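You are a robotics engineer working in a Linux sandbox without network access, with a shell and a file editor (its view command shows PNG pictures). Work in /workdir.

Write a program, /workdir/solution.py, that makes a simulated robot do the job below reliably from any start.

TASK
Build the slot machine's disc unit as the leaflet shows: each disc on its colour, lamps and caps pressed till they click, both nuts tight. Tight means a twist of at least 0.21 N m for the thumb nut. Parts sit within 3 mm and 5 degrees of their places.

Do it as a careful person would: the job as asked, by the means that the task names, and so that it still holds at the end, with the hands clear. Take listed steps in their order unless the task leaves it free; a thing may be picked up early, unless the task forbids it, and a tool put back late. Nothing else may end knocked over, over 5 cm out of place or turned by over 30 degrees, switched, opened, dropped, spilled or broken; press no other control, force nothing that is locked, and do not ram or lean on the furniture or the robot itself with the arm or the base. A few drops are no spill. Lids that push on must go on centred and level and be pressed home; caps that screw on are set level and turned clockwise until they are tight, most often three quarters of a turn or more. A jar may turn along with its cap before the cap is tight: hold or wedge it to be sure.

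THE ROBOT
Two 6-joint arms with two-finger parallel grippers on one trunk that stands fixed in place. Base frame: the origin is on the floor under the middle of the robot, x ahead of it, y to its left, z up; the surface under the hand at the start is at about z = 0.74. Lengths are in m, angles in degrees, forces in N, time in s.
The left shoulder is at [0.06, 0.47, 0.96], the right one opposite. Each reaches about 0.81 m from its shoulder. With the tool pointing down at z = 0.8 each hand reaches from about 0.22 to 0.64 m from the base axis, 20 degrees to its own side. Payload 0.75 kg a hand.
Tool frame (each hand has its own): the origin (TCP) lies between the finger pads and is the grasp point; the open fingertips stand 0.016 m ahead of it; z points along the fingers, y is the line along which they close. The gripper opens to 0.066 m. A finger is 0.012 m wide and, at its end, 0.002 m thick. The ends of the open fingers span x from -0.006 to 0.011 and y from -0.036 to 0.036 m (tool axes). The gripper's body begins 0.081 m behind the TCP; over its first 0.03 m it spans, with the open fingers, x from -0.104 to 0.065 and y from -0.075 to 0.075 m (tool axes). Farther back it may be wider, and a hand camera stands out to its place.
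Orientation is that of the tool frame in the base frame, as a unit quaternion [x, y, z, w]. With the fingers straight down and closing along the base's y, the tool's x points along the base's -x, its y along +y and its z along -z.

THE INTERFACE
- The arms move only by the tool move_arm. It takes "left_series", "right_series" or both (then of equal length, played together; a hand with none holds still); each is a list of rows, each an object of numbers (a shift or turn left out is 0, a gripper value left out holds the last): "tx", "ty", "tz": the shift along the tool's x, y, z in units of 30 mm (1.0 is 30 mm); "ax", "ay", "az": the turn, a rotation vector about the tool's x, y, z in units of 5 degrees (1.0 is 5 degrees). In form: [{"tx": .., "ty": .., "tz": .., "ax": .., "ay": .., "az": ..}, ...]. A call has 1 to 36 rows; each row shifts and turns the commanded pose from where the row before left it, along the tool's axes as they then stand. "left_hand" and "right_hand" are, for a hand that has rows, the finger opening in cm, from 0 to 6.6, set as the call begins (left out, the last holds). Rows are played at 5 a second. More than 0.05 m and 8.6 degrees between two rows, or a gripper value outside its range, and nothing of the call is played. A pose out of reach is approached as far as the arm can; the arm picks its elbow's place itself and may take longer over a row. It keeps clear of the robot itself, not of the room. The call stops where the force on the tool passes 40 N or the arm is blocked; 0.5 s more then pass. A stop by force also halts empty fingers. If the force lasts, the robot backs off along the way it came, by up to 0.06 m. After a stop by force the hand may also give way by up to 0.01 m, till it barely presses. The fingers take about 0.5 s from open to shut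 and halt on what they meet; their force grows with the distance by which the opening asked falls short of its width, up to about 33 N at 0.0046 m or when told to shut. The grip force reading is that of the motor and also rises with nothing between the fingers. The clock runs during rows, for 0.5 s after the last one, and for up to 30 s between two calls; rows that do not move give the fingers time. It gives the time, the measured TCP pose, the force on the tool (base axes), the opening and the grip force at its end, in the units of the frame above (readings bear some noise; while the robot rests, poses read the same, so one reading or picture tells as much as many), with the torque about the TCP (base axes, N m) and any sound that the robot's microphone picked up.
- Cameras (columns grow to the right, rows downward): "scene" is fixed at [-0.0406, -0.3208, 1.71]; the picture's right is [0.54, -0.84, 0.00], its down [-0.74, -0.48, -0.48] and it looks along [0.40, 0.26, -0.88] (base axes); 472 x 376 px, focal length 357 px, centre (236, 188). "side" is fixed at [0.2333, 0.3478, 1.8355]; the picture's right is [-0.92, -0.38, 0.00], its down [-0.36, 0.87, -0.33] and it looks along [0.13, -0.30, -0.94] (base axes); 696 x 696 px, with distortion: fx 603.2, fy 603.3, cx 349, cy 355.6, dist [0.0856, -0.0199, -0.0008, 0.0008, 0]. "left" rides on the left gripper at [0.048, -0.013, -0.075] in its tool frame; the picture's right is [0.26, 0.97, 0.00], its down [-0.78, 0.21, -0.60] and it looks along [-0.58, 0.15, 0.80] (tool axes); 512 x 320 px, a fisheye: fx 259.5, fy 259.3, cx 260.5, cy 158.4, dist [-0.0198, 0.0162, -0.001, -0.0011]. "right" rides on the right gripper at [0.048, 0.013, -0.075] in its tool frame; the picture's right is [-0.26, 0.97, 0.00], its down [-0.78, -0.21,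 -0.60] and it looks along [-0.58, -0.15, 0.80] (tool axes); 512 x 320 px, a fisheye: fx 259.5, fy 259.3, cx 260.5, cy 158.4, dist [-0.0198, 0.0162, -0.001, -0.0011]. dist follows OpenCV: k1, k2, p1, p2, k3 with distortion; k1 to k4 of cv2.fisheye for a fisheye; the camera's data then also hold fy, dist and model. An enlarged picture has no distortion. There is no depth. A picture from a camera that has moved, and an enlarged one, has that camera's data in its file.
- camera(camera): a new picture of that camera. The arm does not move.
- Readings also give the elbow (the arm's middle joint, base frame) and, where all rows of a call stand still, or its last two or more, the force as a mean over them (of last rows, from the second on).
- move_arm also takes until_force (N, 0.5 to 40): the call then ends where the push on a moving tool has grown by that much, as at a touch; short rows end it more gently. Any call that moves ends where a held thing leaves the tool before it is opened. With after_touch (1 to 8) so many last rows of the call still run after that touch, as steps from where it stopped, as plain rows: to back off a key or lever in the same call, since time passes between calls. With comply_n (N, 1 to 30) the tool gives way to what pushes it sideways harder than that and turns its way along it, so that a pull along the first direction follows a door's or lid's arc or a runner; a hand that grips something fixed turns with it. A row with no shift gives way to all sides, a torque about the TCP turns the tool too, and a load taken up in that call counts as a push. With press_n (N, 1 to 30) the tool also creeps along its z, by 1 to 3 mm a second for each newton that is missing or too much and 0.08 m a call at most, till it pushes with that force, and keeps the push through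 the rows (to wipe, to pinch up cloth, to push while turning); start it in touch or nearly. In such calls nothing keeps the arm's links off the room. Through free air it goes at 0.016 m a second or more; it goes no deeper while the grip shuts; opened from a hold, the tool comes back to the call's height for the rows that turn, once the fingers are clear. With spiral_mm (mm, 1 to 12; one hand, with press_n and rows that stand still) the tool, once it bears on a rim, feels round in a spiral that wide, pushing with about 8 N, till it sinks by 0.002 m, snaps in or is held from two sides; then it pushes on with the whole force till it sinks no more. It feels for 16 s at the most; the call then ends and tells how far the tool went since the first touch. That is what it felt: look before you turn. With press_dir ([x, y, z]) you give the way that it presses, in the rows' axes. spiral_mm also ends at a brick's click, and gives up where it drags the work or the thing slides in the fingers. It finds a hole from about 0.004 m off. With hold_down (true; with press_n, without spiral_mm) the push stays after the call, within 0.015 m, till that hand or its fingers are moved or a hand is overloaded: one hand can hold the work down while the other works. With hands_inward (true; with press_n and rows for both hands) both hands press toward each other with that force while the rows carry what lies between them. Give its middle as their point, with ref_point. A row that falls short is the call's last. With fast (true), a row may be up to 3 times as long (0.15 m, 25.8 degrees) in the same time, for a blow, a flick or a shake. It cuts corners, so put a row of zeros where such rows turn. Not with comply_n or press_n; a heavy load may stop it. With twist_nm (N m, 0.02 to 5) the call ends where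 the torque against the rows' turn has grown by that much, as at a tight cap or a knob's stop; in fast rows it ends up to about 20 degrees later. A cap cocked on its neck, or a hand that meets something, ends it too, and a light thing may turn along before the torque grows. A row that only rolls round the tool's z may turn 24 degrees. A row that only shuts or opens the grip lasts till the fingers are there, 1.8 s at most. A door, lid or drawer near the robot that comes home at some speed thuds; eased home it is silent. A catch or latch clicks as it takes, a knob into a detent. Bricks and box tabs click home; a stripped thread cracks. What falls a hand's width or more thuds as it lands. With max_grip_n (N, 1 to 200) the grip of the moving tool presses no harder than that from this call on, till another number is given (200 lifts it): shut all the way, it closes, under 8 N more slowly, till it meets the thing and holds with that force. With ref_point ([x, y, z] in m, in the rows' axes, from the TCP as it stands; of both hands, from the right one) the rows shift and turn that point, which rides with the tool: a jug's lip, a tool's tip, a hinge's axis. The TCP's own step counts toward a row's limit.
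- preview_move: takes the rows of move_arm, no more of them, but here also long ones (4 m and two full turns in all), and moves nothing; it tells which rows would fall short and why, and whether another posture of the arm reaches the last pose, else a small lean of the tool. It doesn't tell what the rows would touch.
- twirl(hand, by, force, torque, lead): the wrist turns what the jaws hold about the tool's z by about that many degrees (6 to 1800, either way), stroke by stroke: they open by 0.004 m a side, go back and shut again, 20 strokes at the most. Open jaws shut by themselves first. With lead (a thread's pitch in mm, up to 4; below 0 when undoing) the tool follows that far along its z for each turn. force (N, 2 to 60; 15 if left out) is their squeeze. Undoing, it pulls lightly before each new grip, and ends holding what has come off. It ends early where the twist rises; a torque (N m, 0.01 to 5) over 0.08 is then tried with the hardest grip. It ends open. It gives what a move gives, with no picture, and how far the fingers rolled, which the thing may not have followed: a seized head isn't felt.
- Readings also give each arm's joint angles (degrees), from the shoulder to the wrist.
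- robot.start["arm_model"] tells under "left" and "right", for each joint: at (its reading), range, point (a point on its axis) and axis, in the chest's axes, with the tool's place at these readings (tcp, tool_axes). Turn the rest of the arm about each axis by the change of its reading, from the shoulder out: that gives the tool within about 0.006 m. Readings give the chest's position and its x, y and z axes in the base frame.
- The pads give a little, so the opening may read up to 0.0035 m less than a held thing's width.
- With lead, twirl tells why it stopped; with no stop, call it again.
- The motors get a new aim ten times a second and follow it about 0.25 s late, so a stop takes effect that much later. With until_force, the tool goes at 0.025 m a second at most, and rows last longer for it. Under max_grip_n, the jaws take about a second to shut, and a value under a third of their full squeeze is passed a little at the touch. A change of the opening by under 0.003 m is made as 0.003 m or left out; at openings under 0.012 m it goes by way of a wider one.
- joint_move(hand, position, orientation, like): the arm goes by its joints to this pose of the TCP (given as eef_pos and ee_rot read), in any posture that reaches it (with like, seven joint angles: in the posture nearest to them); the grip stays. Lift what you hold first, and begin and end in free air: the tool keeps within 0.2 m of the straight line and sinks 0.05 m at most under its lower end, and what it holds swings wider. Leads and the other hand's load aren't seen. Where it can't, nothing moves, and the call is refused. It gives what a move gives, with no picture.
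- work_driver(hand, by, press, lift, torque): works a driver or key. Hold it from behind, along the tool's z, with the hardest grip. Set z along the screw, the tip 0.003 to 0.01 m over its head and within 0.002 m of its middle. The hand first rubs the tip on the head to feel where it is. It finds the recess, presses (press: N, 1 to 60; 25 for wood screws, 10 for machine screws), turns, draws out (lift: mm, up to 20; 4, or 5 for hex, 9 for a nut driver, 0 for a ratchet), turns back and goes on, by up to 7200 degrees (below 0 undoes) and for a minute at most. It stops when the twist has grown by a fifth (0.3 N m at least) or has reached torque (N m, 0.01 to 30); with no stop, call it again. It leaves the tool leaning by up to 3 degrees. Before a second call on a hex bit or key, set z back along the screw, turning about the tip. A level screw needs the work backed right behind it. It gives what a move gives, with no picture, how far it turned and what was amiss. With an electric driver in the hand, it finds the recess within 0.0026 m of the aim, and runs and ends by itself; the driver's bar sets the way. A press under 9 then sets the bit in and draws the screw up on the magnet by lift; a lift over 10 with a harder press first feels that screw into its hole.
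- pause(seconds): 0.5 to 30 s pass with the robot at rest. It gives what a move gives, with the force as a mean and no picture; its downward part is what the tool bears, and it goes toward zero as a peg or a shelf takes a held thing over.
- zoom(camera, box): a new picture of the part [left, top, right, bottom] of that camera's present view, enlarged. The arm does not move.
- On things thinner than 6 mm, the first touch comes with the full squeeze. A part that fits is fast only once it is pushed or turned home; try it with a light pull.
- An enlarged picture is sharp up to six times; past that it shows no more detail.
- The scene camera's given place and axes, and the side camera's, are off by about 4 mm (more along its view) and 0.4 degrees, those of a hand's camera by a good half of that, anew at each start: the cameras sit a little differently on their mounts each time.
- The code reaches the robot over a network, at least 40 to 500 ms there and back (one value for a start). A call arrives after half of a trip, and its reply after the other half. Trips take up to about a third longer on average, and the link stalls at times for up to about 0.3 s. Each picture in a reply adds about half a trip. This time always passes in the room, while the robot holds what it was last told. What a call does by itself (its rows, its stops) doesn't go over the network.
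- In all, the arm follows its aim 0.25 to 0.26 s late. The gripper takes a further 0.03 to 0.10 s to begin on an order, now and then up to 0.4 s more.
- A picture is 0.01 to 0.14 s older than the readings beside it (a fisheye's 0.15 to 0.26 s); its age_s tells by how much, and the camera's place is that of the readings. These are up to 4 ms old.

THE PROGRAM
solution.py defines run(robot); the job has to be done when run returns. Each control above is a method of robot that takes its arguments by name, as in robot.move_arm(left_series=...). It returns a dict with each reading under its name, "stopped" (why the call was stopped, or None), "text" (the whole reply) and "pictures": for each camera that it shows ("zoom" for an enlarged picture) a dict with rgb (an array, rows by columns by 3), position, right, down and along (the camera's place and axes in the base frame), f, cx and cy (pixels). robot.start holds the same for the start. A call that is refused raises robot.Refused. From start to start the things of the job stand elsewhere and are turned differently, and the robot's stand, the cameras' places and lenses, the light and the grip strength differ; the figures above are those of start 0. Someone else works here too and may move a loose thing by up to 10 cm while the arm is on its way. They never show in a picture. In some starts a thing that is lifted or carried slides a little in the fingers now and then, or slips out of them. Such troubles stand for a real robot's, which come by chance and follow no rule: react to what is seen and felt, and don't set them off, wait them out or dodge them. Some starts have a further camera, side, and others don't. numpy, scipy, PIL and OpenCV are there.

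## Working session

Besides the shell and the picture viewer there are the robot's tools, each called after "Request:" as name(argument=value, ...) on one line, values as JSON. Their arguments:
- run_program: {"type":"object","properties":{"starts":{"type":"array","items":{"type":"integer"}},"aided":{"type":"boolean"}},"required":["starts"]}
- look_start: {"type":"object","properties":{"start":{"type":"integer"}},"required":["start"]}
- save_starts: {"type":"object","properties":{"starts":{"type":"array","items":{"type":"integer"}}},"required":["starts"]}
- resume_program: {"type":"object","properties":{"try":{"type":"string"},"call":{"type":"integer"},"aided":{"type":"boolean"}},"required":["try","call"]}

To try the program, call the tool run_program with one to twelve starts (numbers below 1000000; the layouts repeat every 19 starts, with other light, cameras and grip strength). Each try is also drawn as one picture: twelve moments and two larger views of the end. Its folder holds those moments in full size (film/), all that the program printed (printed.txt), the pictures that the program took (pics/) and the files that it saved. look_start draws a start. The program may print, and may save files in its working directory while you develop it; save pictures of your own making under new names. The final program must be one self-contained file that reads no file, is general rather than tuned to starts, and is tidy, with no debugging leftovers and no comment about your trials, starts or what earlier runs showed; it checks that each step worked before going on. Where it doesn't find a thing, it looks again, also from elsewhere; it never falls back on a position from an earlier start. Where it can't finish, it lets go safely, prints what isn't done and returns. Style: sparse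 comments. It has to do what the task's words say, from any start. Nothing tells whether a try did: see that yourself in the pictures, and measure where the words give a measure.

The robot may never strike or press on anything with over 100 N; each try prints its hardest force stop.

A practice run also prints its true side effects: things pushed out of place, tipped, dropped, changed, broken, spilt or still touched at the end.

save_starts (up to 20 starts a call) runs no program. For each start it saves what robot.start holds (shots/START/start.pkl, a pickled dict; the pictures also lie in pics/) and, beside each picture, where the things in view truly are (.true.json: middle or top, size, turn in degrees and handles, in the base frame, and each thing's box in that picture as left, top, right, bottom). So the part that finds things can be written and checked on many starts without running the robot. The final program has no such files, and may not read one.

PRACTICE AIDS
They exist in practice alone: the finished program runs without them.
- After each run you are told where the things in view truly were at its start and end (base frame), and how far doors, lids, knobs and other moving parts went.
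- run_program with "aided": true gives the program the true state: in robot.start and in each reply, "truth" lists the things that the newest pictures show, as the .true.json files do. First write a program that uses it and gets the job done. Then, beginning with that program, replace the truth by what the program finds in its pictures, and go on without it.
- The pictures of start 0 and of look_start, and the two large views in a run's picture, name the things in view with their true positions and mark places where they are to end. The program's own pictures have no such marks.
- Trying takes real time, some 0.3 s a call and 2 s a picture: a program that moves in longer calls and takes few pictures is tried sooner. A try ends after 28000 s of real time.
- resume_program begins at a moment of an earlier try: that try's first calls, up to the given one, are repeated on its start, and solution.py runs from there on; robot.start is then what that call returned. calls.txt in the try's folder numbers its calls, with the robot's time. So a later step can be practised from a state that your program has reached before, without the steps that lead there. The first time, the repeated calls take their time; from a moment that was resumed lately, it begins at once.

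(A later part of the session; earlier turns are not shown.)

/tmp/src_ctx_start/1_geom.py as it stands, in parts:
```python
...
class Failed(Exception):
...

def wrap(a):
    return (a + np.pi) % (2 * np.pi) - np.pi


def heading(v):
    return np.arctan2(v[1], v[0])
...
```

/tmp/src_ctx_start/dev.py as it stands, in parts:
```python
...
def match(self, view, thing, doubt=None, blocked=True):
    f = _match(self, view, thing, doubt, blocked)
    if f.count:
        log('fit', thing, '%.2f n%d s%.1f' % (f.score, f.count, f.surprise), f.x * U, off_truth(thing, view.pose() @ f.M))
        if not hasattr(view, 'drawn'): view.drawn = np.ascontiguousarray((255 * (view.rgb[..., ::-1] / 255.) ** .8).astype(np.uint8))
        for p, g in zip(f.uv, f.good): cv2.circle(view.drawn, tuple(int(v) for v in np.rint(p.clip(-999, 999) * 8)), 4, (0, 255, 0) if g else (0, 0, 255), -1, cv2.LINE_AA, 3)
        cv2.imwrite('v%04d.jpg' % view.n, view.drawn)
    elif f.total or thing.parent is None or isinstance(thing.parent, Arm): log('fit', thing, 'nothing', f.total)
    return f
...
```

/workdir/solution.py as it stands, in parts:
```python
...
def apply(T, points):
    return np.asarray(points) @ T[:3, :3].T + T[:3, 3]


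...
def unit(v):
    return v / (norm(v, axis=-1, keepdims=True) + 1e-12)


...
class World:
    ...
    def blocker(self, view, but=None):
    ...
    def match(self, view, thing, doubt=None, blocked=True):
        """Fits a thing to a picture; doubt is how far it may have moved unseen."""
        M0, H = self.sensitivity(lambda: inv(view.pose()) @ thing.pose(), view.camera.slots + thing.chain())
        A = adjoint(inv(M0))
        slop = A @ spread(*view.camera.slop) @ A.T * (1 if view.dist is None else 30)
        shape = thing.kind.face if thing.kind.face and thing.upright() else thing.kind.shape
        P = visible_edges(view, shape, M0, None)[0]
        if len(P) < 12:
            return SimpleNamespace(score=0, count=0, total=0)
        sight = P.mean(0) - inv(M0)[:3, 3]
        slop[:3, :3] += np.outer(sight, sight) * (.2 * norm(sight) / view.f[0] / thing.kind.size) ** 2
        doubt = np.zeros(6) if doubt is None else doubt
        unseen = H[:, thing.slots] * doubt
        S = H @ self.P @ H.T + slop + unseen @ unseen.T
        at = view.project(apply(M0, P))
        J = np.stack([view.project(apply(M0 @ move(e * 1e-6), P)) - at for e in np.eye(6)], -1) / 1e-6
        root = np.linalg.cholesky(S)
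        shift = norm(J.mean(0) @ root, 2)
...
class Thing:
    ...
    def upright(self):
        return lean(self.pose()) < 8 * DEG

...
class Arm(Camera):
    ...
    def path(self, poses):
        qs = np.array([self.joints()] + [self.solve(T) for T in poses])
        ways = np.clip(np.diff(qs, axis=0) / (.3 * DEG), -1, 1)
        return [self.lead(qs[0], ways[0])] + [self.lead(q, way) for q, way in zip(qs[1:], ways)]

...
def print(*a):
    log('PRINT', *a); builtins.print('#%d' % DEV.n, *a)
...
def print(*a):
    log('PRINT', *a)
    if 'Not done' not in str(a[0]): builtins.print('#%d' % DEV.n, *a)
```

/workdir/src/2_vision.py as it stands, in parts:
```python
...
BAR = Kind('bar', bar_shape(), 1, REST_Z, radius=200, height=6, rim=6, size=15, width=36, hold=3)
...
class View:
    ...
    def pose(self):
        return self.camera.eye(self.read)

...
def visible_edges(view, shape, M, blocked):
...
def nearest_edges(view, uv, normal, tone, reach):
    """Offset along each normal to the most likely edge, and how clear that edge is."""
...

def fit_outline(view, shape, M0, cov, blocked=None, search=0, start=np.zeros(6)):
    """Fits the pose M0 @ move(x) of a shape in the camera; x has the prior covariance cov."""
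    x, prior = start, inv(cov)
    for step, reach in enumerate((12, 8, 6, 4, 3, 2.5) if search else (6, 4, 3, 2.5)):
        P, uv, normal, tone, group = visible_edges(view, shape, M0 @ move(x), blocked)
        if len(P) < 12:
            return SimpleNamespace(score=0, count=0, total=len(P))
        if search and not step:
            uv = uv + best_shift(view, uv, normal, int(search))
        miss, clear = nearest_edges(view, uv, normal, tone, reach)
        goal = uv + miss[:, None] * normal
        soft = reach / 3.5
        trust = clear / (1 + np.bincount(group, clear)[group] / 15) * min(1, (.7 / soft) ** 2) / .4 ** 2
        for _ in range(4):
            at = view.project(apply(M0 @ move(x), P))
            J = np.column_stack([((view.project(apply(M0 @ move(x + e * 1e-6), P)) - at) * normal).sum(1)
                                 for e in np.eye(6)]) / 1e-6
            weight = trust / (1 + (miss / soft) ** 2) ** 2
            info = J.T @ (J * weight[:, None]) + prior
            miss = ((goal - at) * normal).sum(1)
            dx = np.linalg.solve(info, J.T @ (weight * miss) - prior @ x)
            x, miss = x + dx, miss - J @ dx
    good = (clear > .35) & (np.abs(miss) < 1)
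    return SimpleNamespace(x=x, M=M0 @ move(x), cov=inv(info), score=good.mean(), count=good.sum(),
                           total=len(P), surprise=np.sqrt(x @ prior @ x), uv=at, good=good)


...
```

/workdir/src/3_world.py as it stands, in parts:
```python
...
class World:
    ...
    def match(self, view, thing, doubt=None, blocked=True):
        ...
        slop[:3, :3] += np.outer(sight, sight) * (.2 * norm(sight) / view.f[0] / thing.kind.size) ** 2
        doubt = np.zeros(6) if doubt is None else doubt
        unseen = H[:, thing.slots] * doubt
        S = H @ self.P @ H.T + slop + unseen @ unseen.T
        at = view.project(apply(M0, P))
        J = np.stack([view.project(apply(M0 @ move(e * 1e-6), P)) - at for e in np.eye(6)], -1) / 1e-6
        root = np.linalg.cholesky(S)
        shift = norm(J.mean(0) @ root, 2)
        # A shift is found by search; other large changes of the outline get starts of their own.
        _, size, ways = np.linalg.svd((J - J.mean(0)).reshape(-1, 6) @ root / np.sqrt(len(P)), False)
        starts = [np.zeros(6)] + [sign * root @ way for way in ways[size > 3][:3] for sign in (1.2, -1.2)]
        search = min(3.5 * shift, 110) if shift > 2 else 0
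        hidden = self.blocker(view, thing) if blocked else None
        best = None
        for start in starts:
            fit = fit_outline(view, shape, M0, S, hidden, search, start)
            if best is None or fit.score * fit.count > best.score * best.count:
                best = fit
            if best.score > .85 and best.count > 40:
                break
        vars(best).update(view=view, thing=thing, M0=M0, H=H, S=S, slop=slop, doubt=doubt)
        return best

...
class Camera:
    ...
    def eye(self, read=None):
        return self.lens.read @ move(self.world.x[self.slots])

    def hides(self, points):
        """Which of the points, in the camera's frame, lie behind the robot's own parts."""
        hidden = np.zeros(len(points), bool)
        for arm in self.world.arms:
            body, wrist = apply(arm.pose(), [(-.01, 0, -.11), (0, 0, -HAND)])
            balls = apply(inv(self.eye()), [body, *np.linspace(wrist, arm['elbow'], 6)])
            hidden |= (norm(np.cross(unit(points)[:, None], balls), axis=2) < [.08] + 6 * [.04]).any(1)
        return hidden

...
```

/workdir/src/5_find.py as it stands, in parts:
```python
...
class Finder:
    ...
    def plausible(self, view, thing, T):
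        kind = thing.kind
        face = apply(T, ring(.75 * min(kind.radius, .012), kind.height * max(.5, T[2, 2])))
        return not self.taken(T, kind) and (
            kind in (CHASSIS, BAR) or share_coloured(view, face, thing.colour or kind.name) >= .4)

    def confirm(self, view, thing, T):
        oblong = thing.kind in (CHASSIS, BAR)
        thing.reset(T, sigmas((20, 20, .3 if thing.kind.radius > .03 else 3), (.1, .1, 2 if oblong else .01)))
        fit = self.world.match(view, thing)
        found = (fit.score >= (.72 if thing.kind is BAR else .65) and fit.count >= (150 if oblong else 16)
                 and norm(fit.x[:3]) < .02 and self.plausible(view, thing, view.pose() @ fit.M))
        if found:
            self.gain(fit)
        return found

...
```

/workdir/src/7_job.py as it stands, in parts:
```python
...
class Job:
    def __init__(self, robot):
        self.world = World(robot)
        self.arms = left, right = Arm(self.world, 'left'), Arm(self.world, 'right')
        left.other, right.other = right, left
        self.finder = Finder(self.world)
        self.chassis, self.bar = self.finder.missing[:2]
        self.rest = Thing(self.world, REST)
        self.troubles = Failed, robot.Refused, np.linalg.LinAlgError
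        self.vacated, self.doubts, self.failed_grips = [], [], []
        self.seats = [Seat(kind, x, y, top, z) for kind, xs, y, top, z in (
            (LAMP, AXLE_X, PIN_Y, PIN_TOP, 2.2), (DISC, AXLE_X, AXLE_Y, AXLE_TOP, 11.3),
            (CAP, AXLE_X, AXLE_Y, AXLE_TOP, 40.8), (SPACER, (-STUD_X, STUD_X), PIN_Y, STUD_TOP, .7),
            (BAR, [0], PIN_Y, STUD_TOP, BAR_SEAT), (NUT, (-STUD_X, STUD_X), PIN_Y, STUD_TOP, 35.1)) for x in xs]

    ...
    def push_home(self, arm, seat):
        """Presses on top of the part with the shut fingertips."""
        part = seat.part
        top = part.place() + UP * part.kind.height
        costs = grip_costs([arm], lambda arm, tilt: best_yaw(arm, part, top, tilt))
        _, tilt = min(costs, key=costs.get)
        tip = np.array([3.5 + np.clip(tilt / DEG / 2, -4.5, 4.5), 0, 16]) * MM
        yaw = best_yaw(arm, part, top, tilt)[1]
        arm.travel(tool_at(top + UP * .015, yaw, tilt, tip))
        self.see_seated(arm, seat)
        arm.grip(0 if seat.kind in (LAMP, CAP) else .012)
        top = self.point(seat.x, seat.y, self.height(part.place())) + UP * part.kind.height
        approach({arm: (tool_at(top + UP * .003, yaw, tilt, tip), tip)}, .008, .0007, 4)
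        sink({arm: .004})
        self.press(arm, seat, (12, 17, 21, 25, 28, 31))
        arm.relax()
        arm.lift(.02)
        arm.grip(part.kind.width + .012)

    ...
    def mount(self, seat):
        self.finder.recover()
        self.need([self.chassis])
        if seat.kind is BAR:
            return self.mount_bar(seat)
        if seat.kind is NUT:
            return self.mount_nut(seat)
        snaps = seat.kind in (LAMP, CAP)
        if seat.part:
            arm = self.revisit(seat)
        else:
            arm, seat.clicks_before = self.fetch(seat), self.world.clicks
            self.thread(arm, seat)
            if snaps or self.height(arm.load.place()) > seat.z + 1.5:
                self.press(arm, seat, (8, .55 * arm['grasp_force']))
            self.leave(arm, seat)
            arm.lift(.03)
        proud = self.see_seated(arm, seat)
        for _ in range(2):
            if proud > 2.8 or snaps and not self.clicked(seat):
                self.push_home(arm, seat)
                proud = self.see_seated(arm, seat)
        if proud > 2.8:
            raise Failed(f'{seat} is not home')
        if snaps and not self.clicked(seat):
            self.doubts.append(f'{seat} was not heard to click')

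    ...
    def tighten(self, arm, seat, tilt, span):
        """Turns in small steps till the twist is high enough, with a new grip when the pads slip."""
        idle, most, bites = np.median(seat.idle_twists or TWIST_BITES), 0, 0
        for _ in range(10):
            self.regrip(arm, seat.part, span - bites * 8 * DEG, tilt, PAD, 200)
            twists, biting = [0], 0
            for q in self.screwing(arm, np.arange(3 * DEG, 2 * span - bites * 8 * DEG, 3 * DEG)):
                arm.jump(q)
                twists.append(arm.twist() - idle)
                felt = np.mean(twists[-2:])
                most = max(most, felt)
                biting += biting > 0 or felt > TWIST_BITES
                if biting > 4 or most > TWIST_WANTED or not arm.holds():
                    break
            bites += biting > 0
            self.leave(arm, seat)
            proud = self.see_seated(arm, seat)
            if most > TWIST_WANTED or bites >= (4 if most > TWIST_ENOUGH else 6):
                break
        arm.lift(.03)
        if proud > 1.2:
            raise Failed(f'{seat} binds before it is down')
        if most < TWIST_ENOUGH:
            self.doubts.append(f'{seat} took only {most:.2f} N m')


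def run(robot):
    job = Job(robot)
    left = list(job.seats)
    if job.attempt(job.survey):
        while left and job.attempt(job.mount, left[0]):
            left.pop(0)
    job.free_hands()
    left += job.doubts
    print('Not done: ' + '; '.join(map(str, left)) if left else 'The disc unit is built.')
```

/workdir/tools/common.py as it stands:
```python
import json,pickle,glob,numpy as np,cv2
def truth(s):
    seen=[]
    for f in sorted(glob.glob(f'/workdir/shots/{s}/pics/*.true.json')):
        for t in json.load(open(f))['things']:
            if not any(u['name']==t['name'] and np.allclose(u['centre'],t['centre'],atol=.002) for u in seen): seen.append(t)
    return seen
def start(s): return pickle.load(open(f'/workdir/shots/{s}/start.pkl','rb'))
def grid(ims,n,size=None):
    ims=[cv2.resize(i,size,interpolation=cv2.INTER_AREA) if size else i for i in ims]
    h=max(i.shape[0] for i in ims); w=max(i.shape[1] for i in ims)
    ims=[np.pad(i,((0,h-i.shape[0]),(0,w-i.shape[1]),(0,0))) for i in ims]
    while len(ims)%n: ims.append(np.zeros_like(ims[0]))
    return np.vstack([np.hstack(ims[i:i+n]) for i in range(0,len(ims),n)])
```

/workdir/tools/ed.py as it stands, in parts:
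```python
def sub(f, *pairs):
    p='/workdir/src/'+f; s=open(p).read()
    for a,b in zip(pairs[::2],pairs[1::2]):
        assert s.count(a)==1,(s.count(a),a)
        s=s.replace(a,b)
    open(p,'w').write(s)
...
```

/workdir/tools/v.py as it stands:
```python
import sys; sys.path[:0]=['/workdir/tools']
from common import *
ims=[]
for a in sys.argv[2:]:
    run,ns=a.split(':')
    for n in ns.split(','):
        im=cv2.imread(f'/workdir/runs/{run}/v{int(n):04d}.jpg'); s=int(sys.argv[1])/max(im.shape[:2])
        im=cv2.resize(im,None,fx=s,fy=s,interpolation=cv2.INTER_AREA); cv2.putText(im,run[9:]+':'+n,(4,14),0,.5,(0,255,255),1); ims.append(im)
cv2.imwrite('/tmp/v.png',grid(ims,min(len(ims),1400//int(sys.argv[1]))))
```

Request:
run_program(starts=[265,270,273,276,279,282], aided=true)

```text
start 265: the program ran to its end; ended at 74 s after 63 calls; force stops 0; side effects: none; picture: runs/032_start265/film.png
truly, at the start (base frame, m): disc chassis middle [0.522, 0.049, 0.781], turned -108.0 degrees; fruit disc middle [0.494, 0.525, 0.755], turned -17.0 degrees; fruit disc middle [0.411, 0.373, 0.755], turned -71.0 degrees; fruit disc middle [0.578, 0.372, 0.755], turned -79.0 degrees; window bar middle [0.352, 0.076, 0.757], turned -100.0 degrees; spacer middle [0.344, -0.223, 0.758], turned -96.0 degrees; spacer middle [0.332, -0.327, 0.758], turned -96.0 degrees; lamp middle [0.443, -0.234, 0.753], turned -96.0 degrees; hub cap middle [0.393, -0.229, 0.752], turned -96.0 degrees; lamp middle [0.437, -0.286, 0.753], turned -96.0 degrees; hub cap middle [0.388, -0.281, 0.752], turned -96.0 degrees; lamp middle [0.432, -0.338, 0.753], turned -96.0 degrees; hub cap middle [0.382, -0.332, 0.752], turned -96.0 degrees; thumb nut middle [0.294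, -0.218, 0.751], turned -96.0 degrees; thumb nut middle [0.283, -0.321, 0.751], turned -96.0 degrees; parts tray middle [0.363, -0.278, 0.746], turned -96.0 degrees
truly, at the end (base frame, m): disc chassis middle [0.522, 0.049, 0.781], turned -108.0 degrees; fruit disc middle [0.494, 0.525, 0.755], turned -17.0 degrees; fruit disc middle [0.411, 0.373, 0.755], turned -71.0 degrees; fruit disc middle [0.578, 0.372, 0.755], turned -79.0 degrees; window bar middle [0.352, 0.076, 0.757], turned -100.0 degrees; spacer middle [0.344, -0.223, 0.758], turned -96.0 degrees; spacer middle [0.332, -0.327, 0.758], turned -96.0 degrees; lamp middle [0.443, -0.234, 0.753], turned -96.0 degrees; hub cap middle [0.393, -0.229, 0.752], turned -96.0 degrees; lamp middle [0.437, -0.286, 0.753], turned -96.0 degrees; hub cap middle [0.388, -0.281, 0.752], turned -96.0 degrees; lamp middle [0.432, -0.338, 0.753], turned -96.0 degrees; hub cap middle [0.382, -0.332, 0.752], turned -96.0 degrees; thumb nut middle [0.294, -0.218, 0.751], turned -96.0 degrees; thumb nut middle [0.283, -0.321, 0.751], turned -96.0 degrees; parts tray middle [0.363, -0.278, 0.746], turned -96.0 degrees
#63 missing [] chassis err [ 1.2 -1.6 -0. ] z 0.781 tilt 0.0/0 bar err [ 6.3  0.2 -0. ] z 0.757 tilt 0.0/0

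start 270: the program ran to its end; ended at 93 s after 51 calls; force stops 0; side effects: none; picture: runs/032_start270/film.png
truly, at the start (base frame, m): disc chassis middle [0.495, -0.019, 0.781], turned -96.0 degrees; fruit disc middle [0.425, 0.4, 0.755], turned -100.0 degrees; fruit disc middle [0.373, 0.257, 0.755], turned -66.0 degrees; fruit disc middle [0.616, 0.385, 0.755], turned -153.0 degrees; window bar middle [0.3, -0.04, 0.757], turned -101.0 degrees; spacer middle [0.406, -0.341, 0.758], turned -107.0 degrees; spacer middle [0.375, -0.441, 0.758], turned -107.0 degrees; lamp middle [0.501, -0.371, 0.753], turned -107.0 degrees; hub cap middle [0.453, -0.356, 0.752], turned -107.0 degrees; lamp middle [0.486, -0.421, 0.753], turned -107.0 degrees; hub cap middle [0.438, -0.406, 0.752], turned -107.0 degrees; lamp middle [0.47, -0.471, 0.753], turned -107.0 degrees; hub cap middle [0.422, -0.456, 0.752], turned -107.0 degrees; thumb nut middle [0.358, -0.326, 0.751], turned -107.0 degrees; thumb nut middle [0.327, -0.426, 0.751], turned -107.0 degrees; wooden rest middle [0.3, -0.04, 0.747], turned -101.0 degrees
truly, at the end (base frame, m): disc chassis middle [0.495, -0.019, 0.781], turned -96.0 degrees; fruit disc middle [0.425, 0.4, 0.755], turned -100.0 degrees; fruit disc middle [0.373, 0.257, 0.755], turned -66.0 degrees; fruit disc middle [0.616, 0.385, 0.755], turned -153.0 degrees; window bar middle [0.3, -0.04, 0.757], turned -101.0 degrees; spacer middle [0.406, -0.341, 0.758], turned -107.0 degrees; spacer middle [0.375, -0.441, 0.758], turned -107.0 degrees; lamp middle [0.501, -0.371, 0.753], turned -107.0 degrees; hub cap middle [0.453, -0.356, 0.752], turned -107.0 degrees; lamp middle [0.486, -0.421, 0.753], turned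 -107.0 degrees; hub cap middle [0.438, -0.406, 0.752], turned -107.0 degrees; lamp middle [0.47, -0.471, 0.753], turned -107.0 degrees; hub cap middle [0.422, -0.456, 0.752], turned -107.0 degrees; thumb nut middle [0.358, -0.326, 0.751], turned -107.0 degrees; thumb nut middle [0.327, -0.426, 0.751], turned -107.0 degrees; parts tray middle [0.414, -0.398, 0.746], turned -107.0 degrees
#51 missing [] chassis err [-0.3  0.5 -0. ] z 0.781 tilt 0.0/0 bar err [-2.1  2.1 -0. ] z 0.757 tilt 0.0/0

start 273: the program ran to its end; ended at 91 s after 60 calls; force stops 0; side effects: none; picture: runs/032_start273/film.png
truly, at the start (base frame, m): disc chassis middle [0.493, 0.049, 0.781], turned -98.0 degrees; fruit disc middle [0.541, 0.521, 0.755], turned 116.0 degrees; fruit disc middle [0.457, 0.363, 0.755], turned -58.0 degrees; fruit disc middle [0.668, 0.346, 0.755], turned -29.0 degrees; window bar middle [0.287, 0.039, 0.757], turned -101.0 degrees; spacer middle [0.389, -0.282, 0.758], turned -103.0 degrees; spacer middle [0.366, -0.384, 0.758], turned -103.0 degrees; lamp middle [0.486, -0.304, 0.753], turned -103.0 degrees; hub cap middle [0.438, -0.293, 0.752], turned -103.0 degrees; lamp middle [0.475, -0.355, 0.753], turned -103.0 degrees; hub cap middle [0.426, -0.344, 0.752], turned -103.0 degrees; lamp middle [0.464, -0.405, 0.753], turned -103.0 degrees; hub cap middle [0.415, -0.394, 0.752], turned -103.0 degrees; thumb nut middle [0.34, -0.271, 0.751], turned -103.0 degrees; thumb nut middle [0.317, -0.373, 0.751], turned -103.0 degrees; wooden rest middle [0.287, 0.039, 0.747], turned -101.0 degrees
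truly, at the end (base frame, m): disc chassis middle [0.493, 0.049, 0.781], turned -98.0 degrees; fruit disc middle [0.541, 0.521, 0.755], turned 116.0 degrees; fruit disc middle [0.457, 0.363, 0.755], turned -58.0 degrees; fruit disc middle [0.668, 0.346, 0.755], turned -29.0 degrees; window bar middle [0.287, 0.039, 0.757], turned -101.0 degrees; spacer middle [0.389, -0.282, 0.758], turned -103.0 degrees; spacer middle [0.366, -0.384, 0.758], turned -103.0 degrees; lamp middle [0.486, -0.304, 0.753], turned -103.0 degrees; hub cap middle [0.438, -0.293, 0.752], turned -103.0 degrees; lamp middle [0.475, -0.355, 0.753], turned -103.0 degrees; hub cap middle [0.426, -0.344, 0.752], turned -103.0 degrees; lamp middle [0.464, -0.405, 0.753], turned -103.0 degrees; hub cap middle [0.415, -0.394, 0.752], turned -103.0 degrees; thumb nut middle [0.34, -0.271, 0.751], turned -103.0 degrees; thumb nut middle [0.317, -0.373, 0.751], turned -103.0 degrees; parts tray middle [0.402, -0.338, 0.746], turned -103.0 degrees
#60 missing [] chassis err [-2.2 -1.3  0. ] z 0.781 tilt 0.0/0 bar err [-2.7 -0.6  0. ] z 0.757 tilt 0.1/0

start 276: the program ran to its end; ended at 70 s after 54 calls; force stops 0; side effects: none; picture: runs/032_start276/film.png
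truly, at the start (base frame, m): disc chassis middle [0.413, -0.095, 0.781], turned -96.0 degrees; fruit disc middle [0.338, 0.408, 0.755], turned -156.0 degrees; fruit disc middle [0.354, 0.267, 0.755], turned -92.0 degrees; fruit disc middle [0.611, 0.157, 0.755], turned -110.0 degrees; window bar middle [0.254, -0.072, 0.757], turned -92.0 degrees; spacer middle [0.344, -0.368, 0.758], turned -103.0 degrees; spacer middle [0.32, -0.47, 0.758], turned -103.0 degrees; lamp middle [0.441, -0.391, 0.753], turned -103.0 degrees; hub cap middle [0.393, -0.38, 0.752], turned -103.0 degrees; lamp middle [0.43, -0.442, 0.753], turned -103.0 degrees; hub cap middle [0.381, -0.43, 0.752], turned -103.0 degrees; lamp middle [0.418, -0.492, 0.753], turned -103.0 degrees; hub cap middle [0.369, -0.481, 0.752], turned -103.0 degrees; thumb nut middle [0.295, -0.357, 0.751], turned -103.0 degrees; thumb nut middle [0.272, -0.458, 0.751], turned -103.0 degrees; wooden rest middle [0.254, -0.072, 0.747], turned -92.0 degrees
truly, at the end (base frame, m): disc chassis middle [0.413, -0.095, 0.781], turned -96.0 degrees; fruit disc middle [0.338, 0.408, 0.755], turned -156.0 degrees; fruit disc middle [0.354, 0.267, 0.755], turned -92.0 degrees; fruit disc middle [0.611, 0.157, 0.755], turned -110.0 degrees; window bar middle [0.254, -0.072, 0.757], turned -92.0 degrees; spacer middle [0.344, -0.368, 0.758], turned -103.0 degrees; spacer middle [0.32, -0.47, 0.758], turned -103.0 degrees; lamp middle [0.441, -0.391, 0.753], turned -103.0 degrees; hub cap middle [0.393, -0.38, 0.752], turned -103.0 degrees; lamp middle [0.43, -0.442, 0.753], turned -103.0 degrees; hub cap middle [0.381, -0.43, 0.752], turned -103.0 degrees; lamp middle [0.418, -0.492, 0.753], turned -103.0 degrees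; hub cap middle [0.369, -0.481, 0.752], turned -103.0 degrees; thumb nut middle [0.295, -0.357, 0.751], turned -103.0 degrees; thumb nut middle [0.272, -0.458, 0.751], turned -103.0 degrees; parts tray middle [0.356, -0.425, 0.746], turned -103.0 degrees
#54 missing [] chassis err [ 1.8  0.2 -0. ] z 0.781 tilt 0.1/0 bar err [ 1.5 -0.6 -0. ] z 0.757 tilt 0.0/0

start 279: the program ran to its end; ended at 74 s after 51 calls; force stops 0; side effects: none; picture: runs/032_start279/film.png
truly, at the start (base frame, m): disc chassis middle [0.493, -0.036, 0.781], turned -91.0 degrees; fruit disc middle [0.59, 0.46, 0.755], turned -60.0 degrees; fruit disc middle [0.519, 0.298, 0.755], turned -155.0 degrees; fruit disc middle [0.691, 0.246, 0.755], turned -71.0 degrees; window bar middle [0.337, -0.01, 0.757], turned -95.0 degrees; spacer middle [0.331, -0.325, 0.758], turned -101.0 degrees; spacer middle [0.311, -0.427, 0.758], turned -101.0 degrees; lamp middle [0.429, -0.345, 0.753], turned -101.0 degrees; hub cap middle [0.38, -0.335, 0.752], turned -101.0 degrees; lamp middle [0.419, -0.396, 0.753], turned -101.0 degrees; hub cap middle [0.37, -0.386, 0.752], turned -101.0 degrees; lamp middle [0.409, -0.447, 0.753], turned -101.0 degrees; hub cap middle [0.36, -0.437, 0.752], turned -101.0 degrees; thumb nut middle [0.282, -0.315, 0.751], turned -101.0 degrees; thumb nut middle [0.262, -0.417, 0.751], turned -101.0 degrees; wooden rest middle [0.337, -0.01, 0.747], turned -95.0 degrees
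truly, at the end (base frame, m): disc chassis middle [0.493, -0.036, 0.781], turned -91.0 degrees; fruit disc middle [0.59, 0.46, 0.755], turned -60.0 degrees; fruit disc middle [0.519, 0.298, 0.755], turned -155.0 degrees; fruit disc middle [0.691, 0.246, 0.755], turned -71.0 degrees; window bar middle [0.337, -0.01, 0.757], turned -95.0 degrees; spacer middle [0.331, -0.325, 0.758], turned -101.0 degrees; spacer middle [0.311, -0.427, 0.758], turned -101.0 degrees; lamp middle [0.429, -0.345, 0.753], turned -101.0 degrees; hub cap middle [0.38, -0.335, 0.752], turned -101.0 degrees; lamp middle [0.419, -0.396, 0.753], turned -101.0 degrees; hub cap middle [0.37, -0.386, 0.752], turned -101.0 degrees; lamp middle [0.409, -0.447, 0.753], turned -101.0 degrees; hub cap middle [0.36, -0.437, 0.752], turned -101.0 degrees; thumb nut middle [0.282, -0.315, 0.751], turned -101.0 degrees; thumb nut middle [0.262, -0.417, 0.751], turned -101.0 degrees; parts tray middle [0.345, -0.381, 0.746], turned -101.0 degrees
#51 missing [] chassis err [-0.5  5.1 -0. ] z 0.781 tilt 0.0/0 bar err [-1.2  4.  -0. ] z 0.757 tilt 0.0/0

start 282: the program ran to its end; ended at 59 s after 55 calls; force stops 0; side effects: none; picture: runs/032_start282/film.png
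truly, at the start (base frame, m): disc chassis middle [0.465, 0.082, 0.781], turned -90.0 degrees; fruit disc middle [0.346, 0.513, 0.755], turned -114.0 degrees; fruit disc middle [0.383, 0.371, 0.755], turned -37.0 degrees; fruit disc middle [0.602, 0.443, 0.755], turned 76.0 degrees; window bar middle [0.315, 0.078, 0.757], turned -92.0 degrees; spacer middle [0.41, -0.214, 0.758], turned -109.0 degrees; spacer middle [0.377, -0.313, 0.758], turned -109.0 degrees; lamp middle [0.505, -0.246, 0.753], turned -109.0 degrees; hub cap middle [0.457, -0.23, 0.752], turned -109.0 degrees; lamp middle [0.488, -0.295, 0.753], turned -109.0 degrees; hub cap middle [0.441, -0.28, 0.752], turned -109.0 degrees; lamp middle [0.472, -0.345, 0.753], turned -109.0 degrees; hub cap middle [0.424, -0.329, 0.752], turned -109.0 degrees; thumb nut middle [0.363, -0.198, 0.751], turned -109.0 degrees; thumb nut middle [0.33, -0.297, 0.751], turned -109.0 degrees; parts tray middle [0.417, -0.272, 0.746], turned -109.0 degrees
truly, at the end (base frame, m): disc chassis middle [0.465, 0.082, 0.781], turned -90.0 degrees; fruit disc middle [0.346, 0.513, 0.755], turned -114.0 degrees; fruit disc middle [0.383, 0.371, 0.755], turned -37.0 degrees; fruit disc middle [0.602, 0.443, 0.755], turned 76.0 degrees; window bar middle [0.315, 0.078, 0.757], turned -92.0 degrees; spacer middle [0.41, -0.214, 0.758], turned -109.0 degrees; spacer middle [0.377, -0.313, 0.758], turned -109.0 degrees; lamp middle [0.505, -0.246, 0.753], turned -109.0 degrees; hub cap middle [0.457, -0.23, 0.752], turned -109.0 degrees; lamp middle [0.488, -0.295, 0.753], turned -109.0 degrees; hub cap middle [0.441, -0.28, 0.752], turned -109.0 degrees; lamp middle [0.472, -0.345, 0.753], turned -109.0 degrees; hub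 cap middle [0.424, -0.329, 0.752], turned -109.0 degrees; thumb nut middle [0.363, -0.198, 0.751], turned -109.0 degrees; thumb nut middle [0.33, -0.297, 0.751], turned -109.0 degrees; parts tray middle [0.417, -0.272, 0.746], turned -109.0 degrees
#55 missing [] chassis err [ 0.1 -0.1 -0. ] z 0.781 tilt 0.0/0 bar err [-0.  -1.6 -0. ] z 0.757 tilt 0.0/0
```

```bash
cd /workdir && for d in runs/032_*; do echo $d $(grep -E "fit (bar|chassis)" $d/log.txt | awk '{print $1,$4,$5,$6}' | tr '\n' ';'); done; python3 tools/v.py 400 032_start265:3,4 032_start273:4
```

```text
runs/032_start265 #4 chassis 0.46 n254;#5 chassis 0.65 n263;#11 chassis 0.74 n408;#11 chassis 0.93 n657;#13 chassis 0.95 n494;#20 chassis 0.95 n634;#22 chassis 0.96 n796;#55 bar 0.43 n128;#56 bar 0.42 n131;#57 bar 0.36 n112;#60 bar 0.42 n131;#63 bar 0.81 n241;
runs/032_start270 #4 chassis 0.96 n535;#10 chassis 0.93 n498;#12 chassis 0.93 n797;#19 chassis 0.97 n495;#21 chassis 0.96 n803;#29 bar 0.99 n322;
runs/032_start273 #4 chassis 0.28 n154;#7 chassis 0.28 n155;#8 chassis 0.19 n108;#10 chassis 0.95 n886;#16 chassis 0.91 n506;#18 chassis 0.93 n630;#25 chassis 0.94 n529;#27 chassis 0.93 n777;#31 bar 0.74 n219;
runs/032_start276 #4 chassis 0.94 n520;#10 chassis 0.97 n537;#12 chassis 0.95 n806;#19 chassis 0.97 n525;#21 chassis 0.96 n830;#43 bar 0.99 n161;
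runs/032_start279 #4 chassis 0.95 n488;#10 chassis 0.95 n412;#12 chassis 0.95 n789;#19 chassis 0.95 n541;#21 chassis 0.97 n783;#51 bar 0.98 n244;
runs/032_start282 #4 chassis 0.94 n530;#10 chassis 0.94 n489;#12 chassis 0.94 n761;#19 chassis 0.97 n499;#21 chassis 0.95 n783;#25 bar 0.81 n257;
```

View /tmp/v.png

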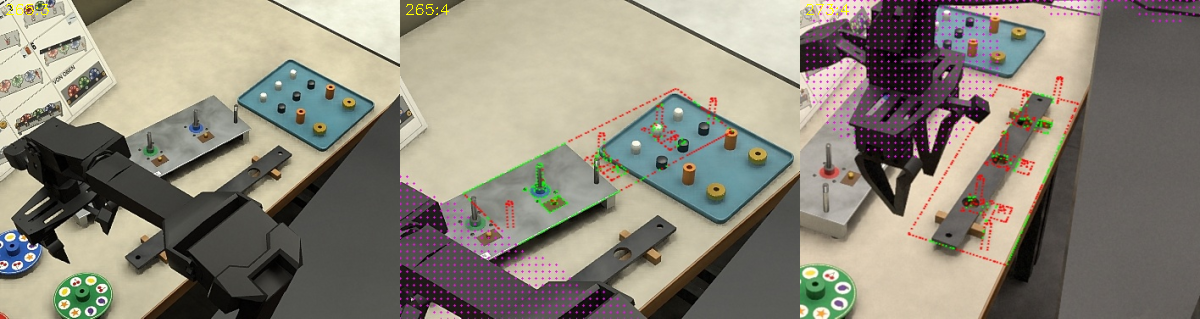

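```bash
cd /workdir && grep camera runs/032_start265/calls.txt | awk '{print $1}' | tr '\n' ','; python3 tools/v.py 400 032_start265:$(grep camera runs/032_start265/calls.txt | awk '{print $1}' | tr '\n' ',' | sed 's/,$//')
```

```text
25,32,41,45,51,53,
```

View /tmp/v.png

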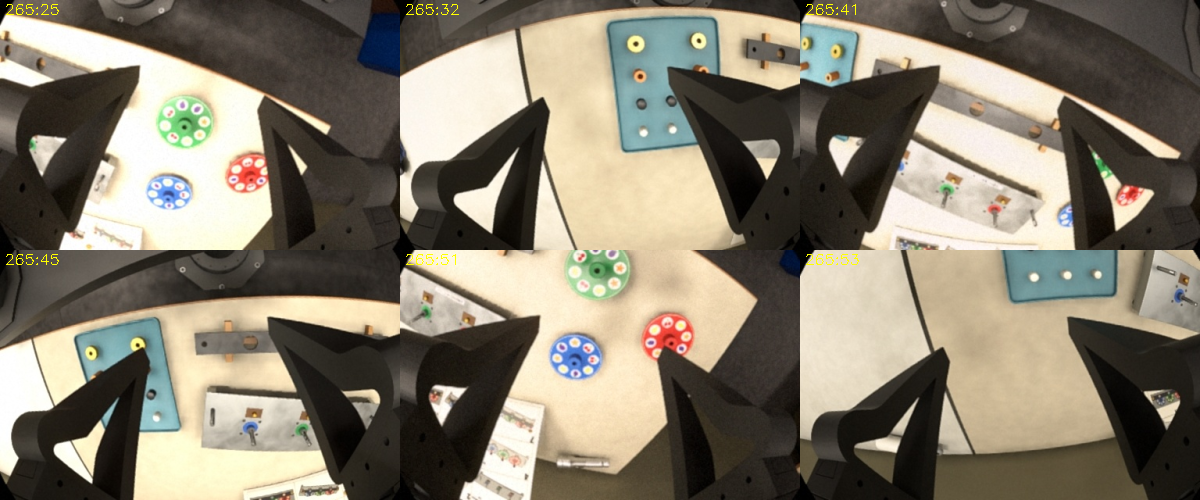

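```bash
cd /workdir && python3 - <<'EOF'
import sys; sys.path.insert(0,'tools')
from ed import *
sub('3_world.py',
"""            balls = apply(inv(self.eye()), [body, *np.linspace(wrist, arm['elbow'], 6)])
            hidden |= (norm(np.cross(unit(points)[:, None], balls), axis=2) < [.08] + 6 * [.04]).any(1)
""","""            links = np.linspace([wrist, arm.shoulder], arm['elbow'], 6).reshape(-1, 3)
            balls = apply(inv(self.eye()), [body, *links])
            hidden |= (norm(np.cross(unit(points)[:, None], balls), axis=2) < [.08] + [.04] * len(links)).any(1)
""",
"other large changes of the outline get starts of their own.","other large changes of the outline get guesses of their own.",
"starts = [np.zeros(6)]","guesses = [np.zeros(6)]","for start in starts:","for guess in guesses:","hidden, search, start)","hidden, search, guess)")
sub('2_vision.py',"search=0, start=np.zeros(6)):","search=0, guess=np.zeros(6)):","x, prior = start, inv(cov)","x, prior = guess, inv(cov)")
sub('5_find.py',"""        found = (fit.score >= (.72 if thing.kind is BAR else .65) and fit.count >= (150 if oblong else 16)
                 and norm(fit.x[:3]) < .02 and self.plausible(view, thing, view.pose() @ fit.M))""",
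"""        score, count = (.72, 150) if oblong else (.65, 16)
        found = (fit.score >= score and fit.count >= count and norm(fit.x[:3]) < .02
                 and self.plausible(view, thing, view.pose() @ fit.M))""")
EOF
./build.sh; awk 'length>120{print FILENAME": "FNR": "length}' src/[1-9]_*.py; python3 -m pyflakes solution.py 2>&1 | head; python3 - <<'EOF'
import ast,re,collections
s=open('/workdir/solution.py').read(); t=ast.parse(s)
words=collections.Counter(re.findall(r'[A-Za-z_]\w*',s))
names=set()
for n in ast.walk(t):
    if isinstance(n,(ast.FunctionDef,ast.ClassDef)): names.add(n.name)
    if isinstance(n,ast.Name) and isinstance(n.ctx,ast.Store): names.add(n.id)
    if isinstance(n,ast.Attribute) and isinstance(n.ctx,ast.Store): names.add(n.attr)
    if isinstance(n,ast.alias): names.add(n.asname or n.name)
print([n for n in names if words[n]<2])
for f in ast.walk(t):
    if isinstance(f,ast.FunctionDef):
        loads={n.id for n in ast.walk(f) if isinstance(n,ast.Name) and isinstance(n.ctx,ast.Load)}
        st={n.id for n in ast.walk(f) if isinstance(n,ast.Name) and isinstance(n.ctx,ast.Store)}|{a.arg for a in f.args.args}
        u=st-loads-{'_','self'}
        if u: print(f.name,u)
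print(len(s.splitlines()), 'uv=' , words['good'], re.findall(r'.*\.uv\b.*|.*\.good\b.*',s))
EOF
grep -h "not heard\|took only" runs/02[4-9]*/printed.txt runs/03*/printed.txt | head; for d in runs/027_* runs/031_*; do echo -n "$(grep -c '>push_home' $d/log.txt) "; done; echo; grep -h -A1 "snap\|click" runs/027_*/log.txt runs/031_*/log.txt | grep -o "bear [0-9]*" | sort | uniq -c
```

```text
python3.13: No module named pyflakes
['wrap', '__getitem__']
eye {'read'}
1865 uv= 5 []
#1350 Not done: the nut at +185 mm along the chassis took only 0.07 N m
2 1 0 3 4 4 1 4 1 2 0 0 1 0 2 5 0 1 1 1 
      1 bear 11
     10 bear 12
      1 bear 15
     11 bear 16
     54 bear 17
     15 bear 18
     11 bear 21
      1 bear 25
      1 bear 28
      1 bear 31
     10 bear 8
```

```bash
cd /workdir && grep -A1 "snap\|click" runs/02[4-9]_*/log.txt runs/03[01]_*/log.txt | grep -E "bear (25|28|31)" | cut -c1-120; f=$(grep -A1 "snap\|click" runs/027_*/log.txt runs/031_*/log.txt | grep -E "bear 31" | cut -d- -f1 | head -1); grep -B22 -A2 "bear 31" $f | cut -c1-130 | head -40
```

```text
runs/024_start14/log.txt-#137 t128     bear 25 [-2.5 -4.2 28.3] [-0.1 -0.  -0.3]
runs/027_start217/log.txt-#322 t389     bear 25 [-6.7  4.3 26.8] [-0.3  0.2 -0.6]
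runs/030_start255/log.txt-#177 t248     bear 31 [-1.6 -4.1 32.7] [ 0.  -0.5 -0.4]
runs/031_start264/log.txt-#522 t663     bear 28 [ 4.1  6.1 26.2] [ 0.   1.4 -1.4]
runs/031_start266/log.txt-#261 t346     bear 31 [-6.2  3.6 35.6] [-1.5  0.4 -0.7]
#234 t319    bear 8 [ 1.  -1.6 13.8] [ 0.2 -0.  -0.4]
#235 t320    bear 17 [-1.9  0.5 20.4] [ 0.1  0.1 -0.4]
#235 t320   <press  l w13.9 g31 F[-1.9  0.5 20.4] Mz-0.07 h2.3
#235 t320   >let_go left
#237 t322   <let_go  
#238 t324   >see_seated left the lamp at +110 
#239 t324    fit chassis 0.97 n339 s1.7 [ 0.1  0.2  0.2 -0.1 -0.1 -0. ] err [0.4 2.8 0.2] z 0.781 tilt 0.1/0
#239 t324    fit lamp 0.86 n77 s0.8 [-0.1 -0.1  1.  -0.1  0.  -0. ] err [0.6 2.5 0.4] z 0.784 tilt 0.1/0
#239 t324   <see_seated 0.985 
#239 t324   >push_home left the lamp at +110 
#240 t327    >see_seated left the lamp at +110 
#241 t327     fit chassis 0.93 n318 s1.4 [ 0.   0.2  0.2 -0.   0.  -0.1] err [0.2 2.7 0.3] z 0.781 tilt 0.1/0
#241 t327     fit lamp 0.77 n69 s0.4 [-0.  -0.  -0.1  0.2 -0.2 -0. ] err [0.6 2.5 0.2] z 0.784 tilt 0.2/0
#241 t327    <see_seated 0.89 
#254 t339    approach 4 True [ 0.3 -0.8  0.8]
#255 t340    >press left the lamp at +110  (12, 17, 21, 25, 28, 31)
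#256 t341     bear 12 [ 2.  -2.8 16.3] [ 0.7 -0.3 -1.3]
#257 t342     bear 17 [-2.1  1.7 20. ] [ 0.1 -0.3 -0.4]
#258 t343     bear 21 [-0.1 -0.9 25.7] [ 0.4  0.1 -0.1]
#259 t344     bear 25 [-2.4  0.4 29.3] [0. 0. 0.]
#260 t345     bear 28 [-0.5 -1.3 33.3] [0.2 0.2 0. ]
#261 t346     ODD joint_move {'heard': 'snap'}
#261 t346     bear 31 [-6.2  3.6 35.6] [-1.5  0.4 -0.7]
#261 t346    <press  
#264 t350   <push_home  
```

```bash
cd /workdir && python3 - <<'EOF'
import sys; sys.path.insert(0,'tools')
from ed import *
sub('1_geom.py',"""def wrap(a):
    return (a + np.pi) % (2 * np.pi) - np.pi


""","")
sub('2_vision.py',", uv=at, good=good)",")")
sub('7_job.py',"(12, 17, 21, 25, 28, 31))","(12, 17, 21, 25, 28, 31, 34, 37))",
"self.vacated, self.doubts, self.failed_grips = [], [], []","self.vacated, self.failed_grips = [], []",
"self.doubts.append(f'{seat} was not heard to click')","raise Failed(f'{seat} has not clicked')",
"self.doubts.append(f'{seat} took only {most:.2f} N m')","raise Failed(f'{seat} took only {most:.2f} N m')",
"    left += job.doubts\n","")
sub('dev.py',"        for p, g in zip(f.uv, f.good):","""        shape = thing.kind.face if thing.kind.face and thing.upright() else thing.kind.shape
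        P, uv, nn, tone, _ = visible_edges(view, shape, f.M, self.blocker(view, thing) if blocked else None)
        if not len(P): return f
        m, cl = nearest_edges(view, uv, nn, tone, 2.5)
        for p, g in zip(uv, (cl > .35) & (abs(m) < 1)):""")
EOF
./build.sh src/dev.py; grep -n "#" solution.py | grep -v "^[0-9]*:# ---" | head -12; python3 -c "print([(s,s%19) for s in range(1000,1019)])"
```

```text
513:        # A shift is found by search; other large changes of the outline get guesses of their own.
1210:        # A part that is left lying must point to where a steeply leaning hand can come from next.
1237:# Twists in N m beyond the wrist's own friction.
1296:    # ------------------------------------------------------------ looking
1406:    # ------------------------------------------------------------ one part, one hand
1534:        # The camera is least sure along its line of sight, so each blocked try moves the aim that way.
1631:    # ------------------------------------------------------------ the bar, with both hands
1779:    # ------------------------------------------------------------ the nuts
1886:    with open('log.txt', 'a') as f: builtins.print('#%d t%.0f' % (DEV.n, DEV.t), ' ' * DEV.depth, *a, file=f)
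1888:    log('PRINT', *a); builtins.print('#%d' % DEV.n, *a)
[(1000, 12), (1001, 13), (1002, 14), (1003, 15), (1004, 16), (1005, 17), (1006, 18), (1007, 0), (1008, 1), (1009, 2), (1010, 3), (1011, 4), (1012, 5), (1013, 6), (1014, 7), (1015, 8), (1016, 9), (1017, 10), (1018, 11)]
```

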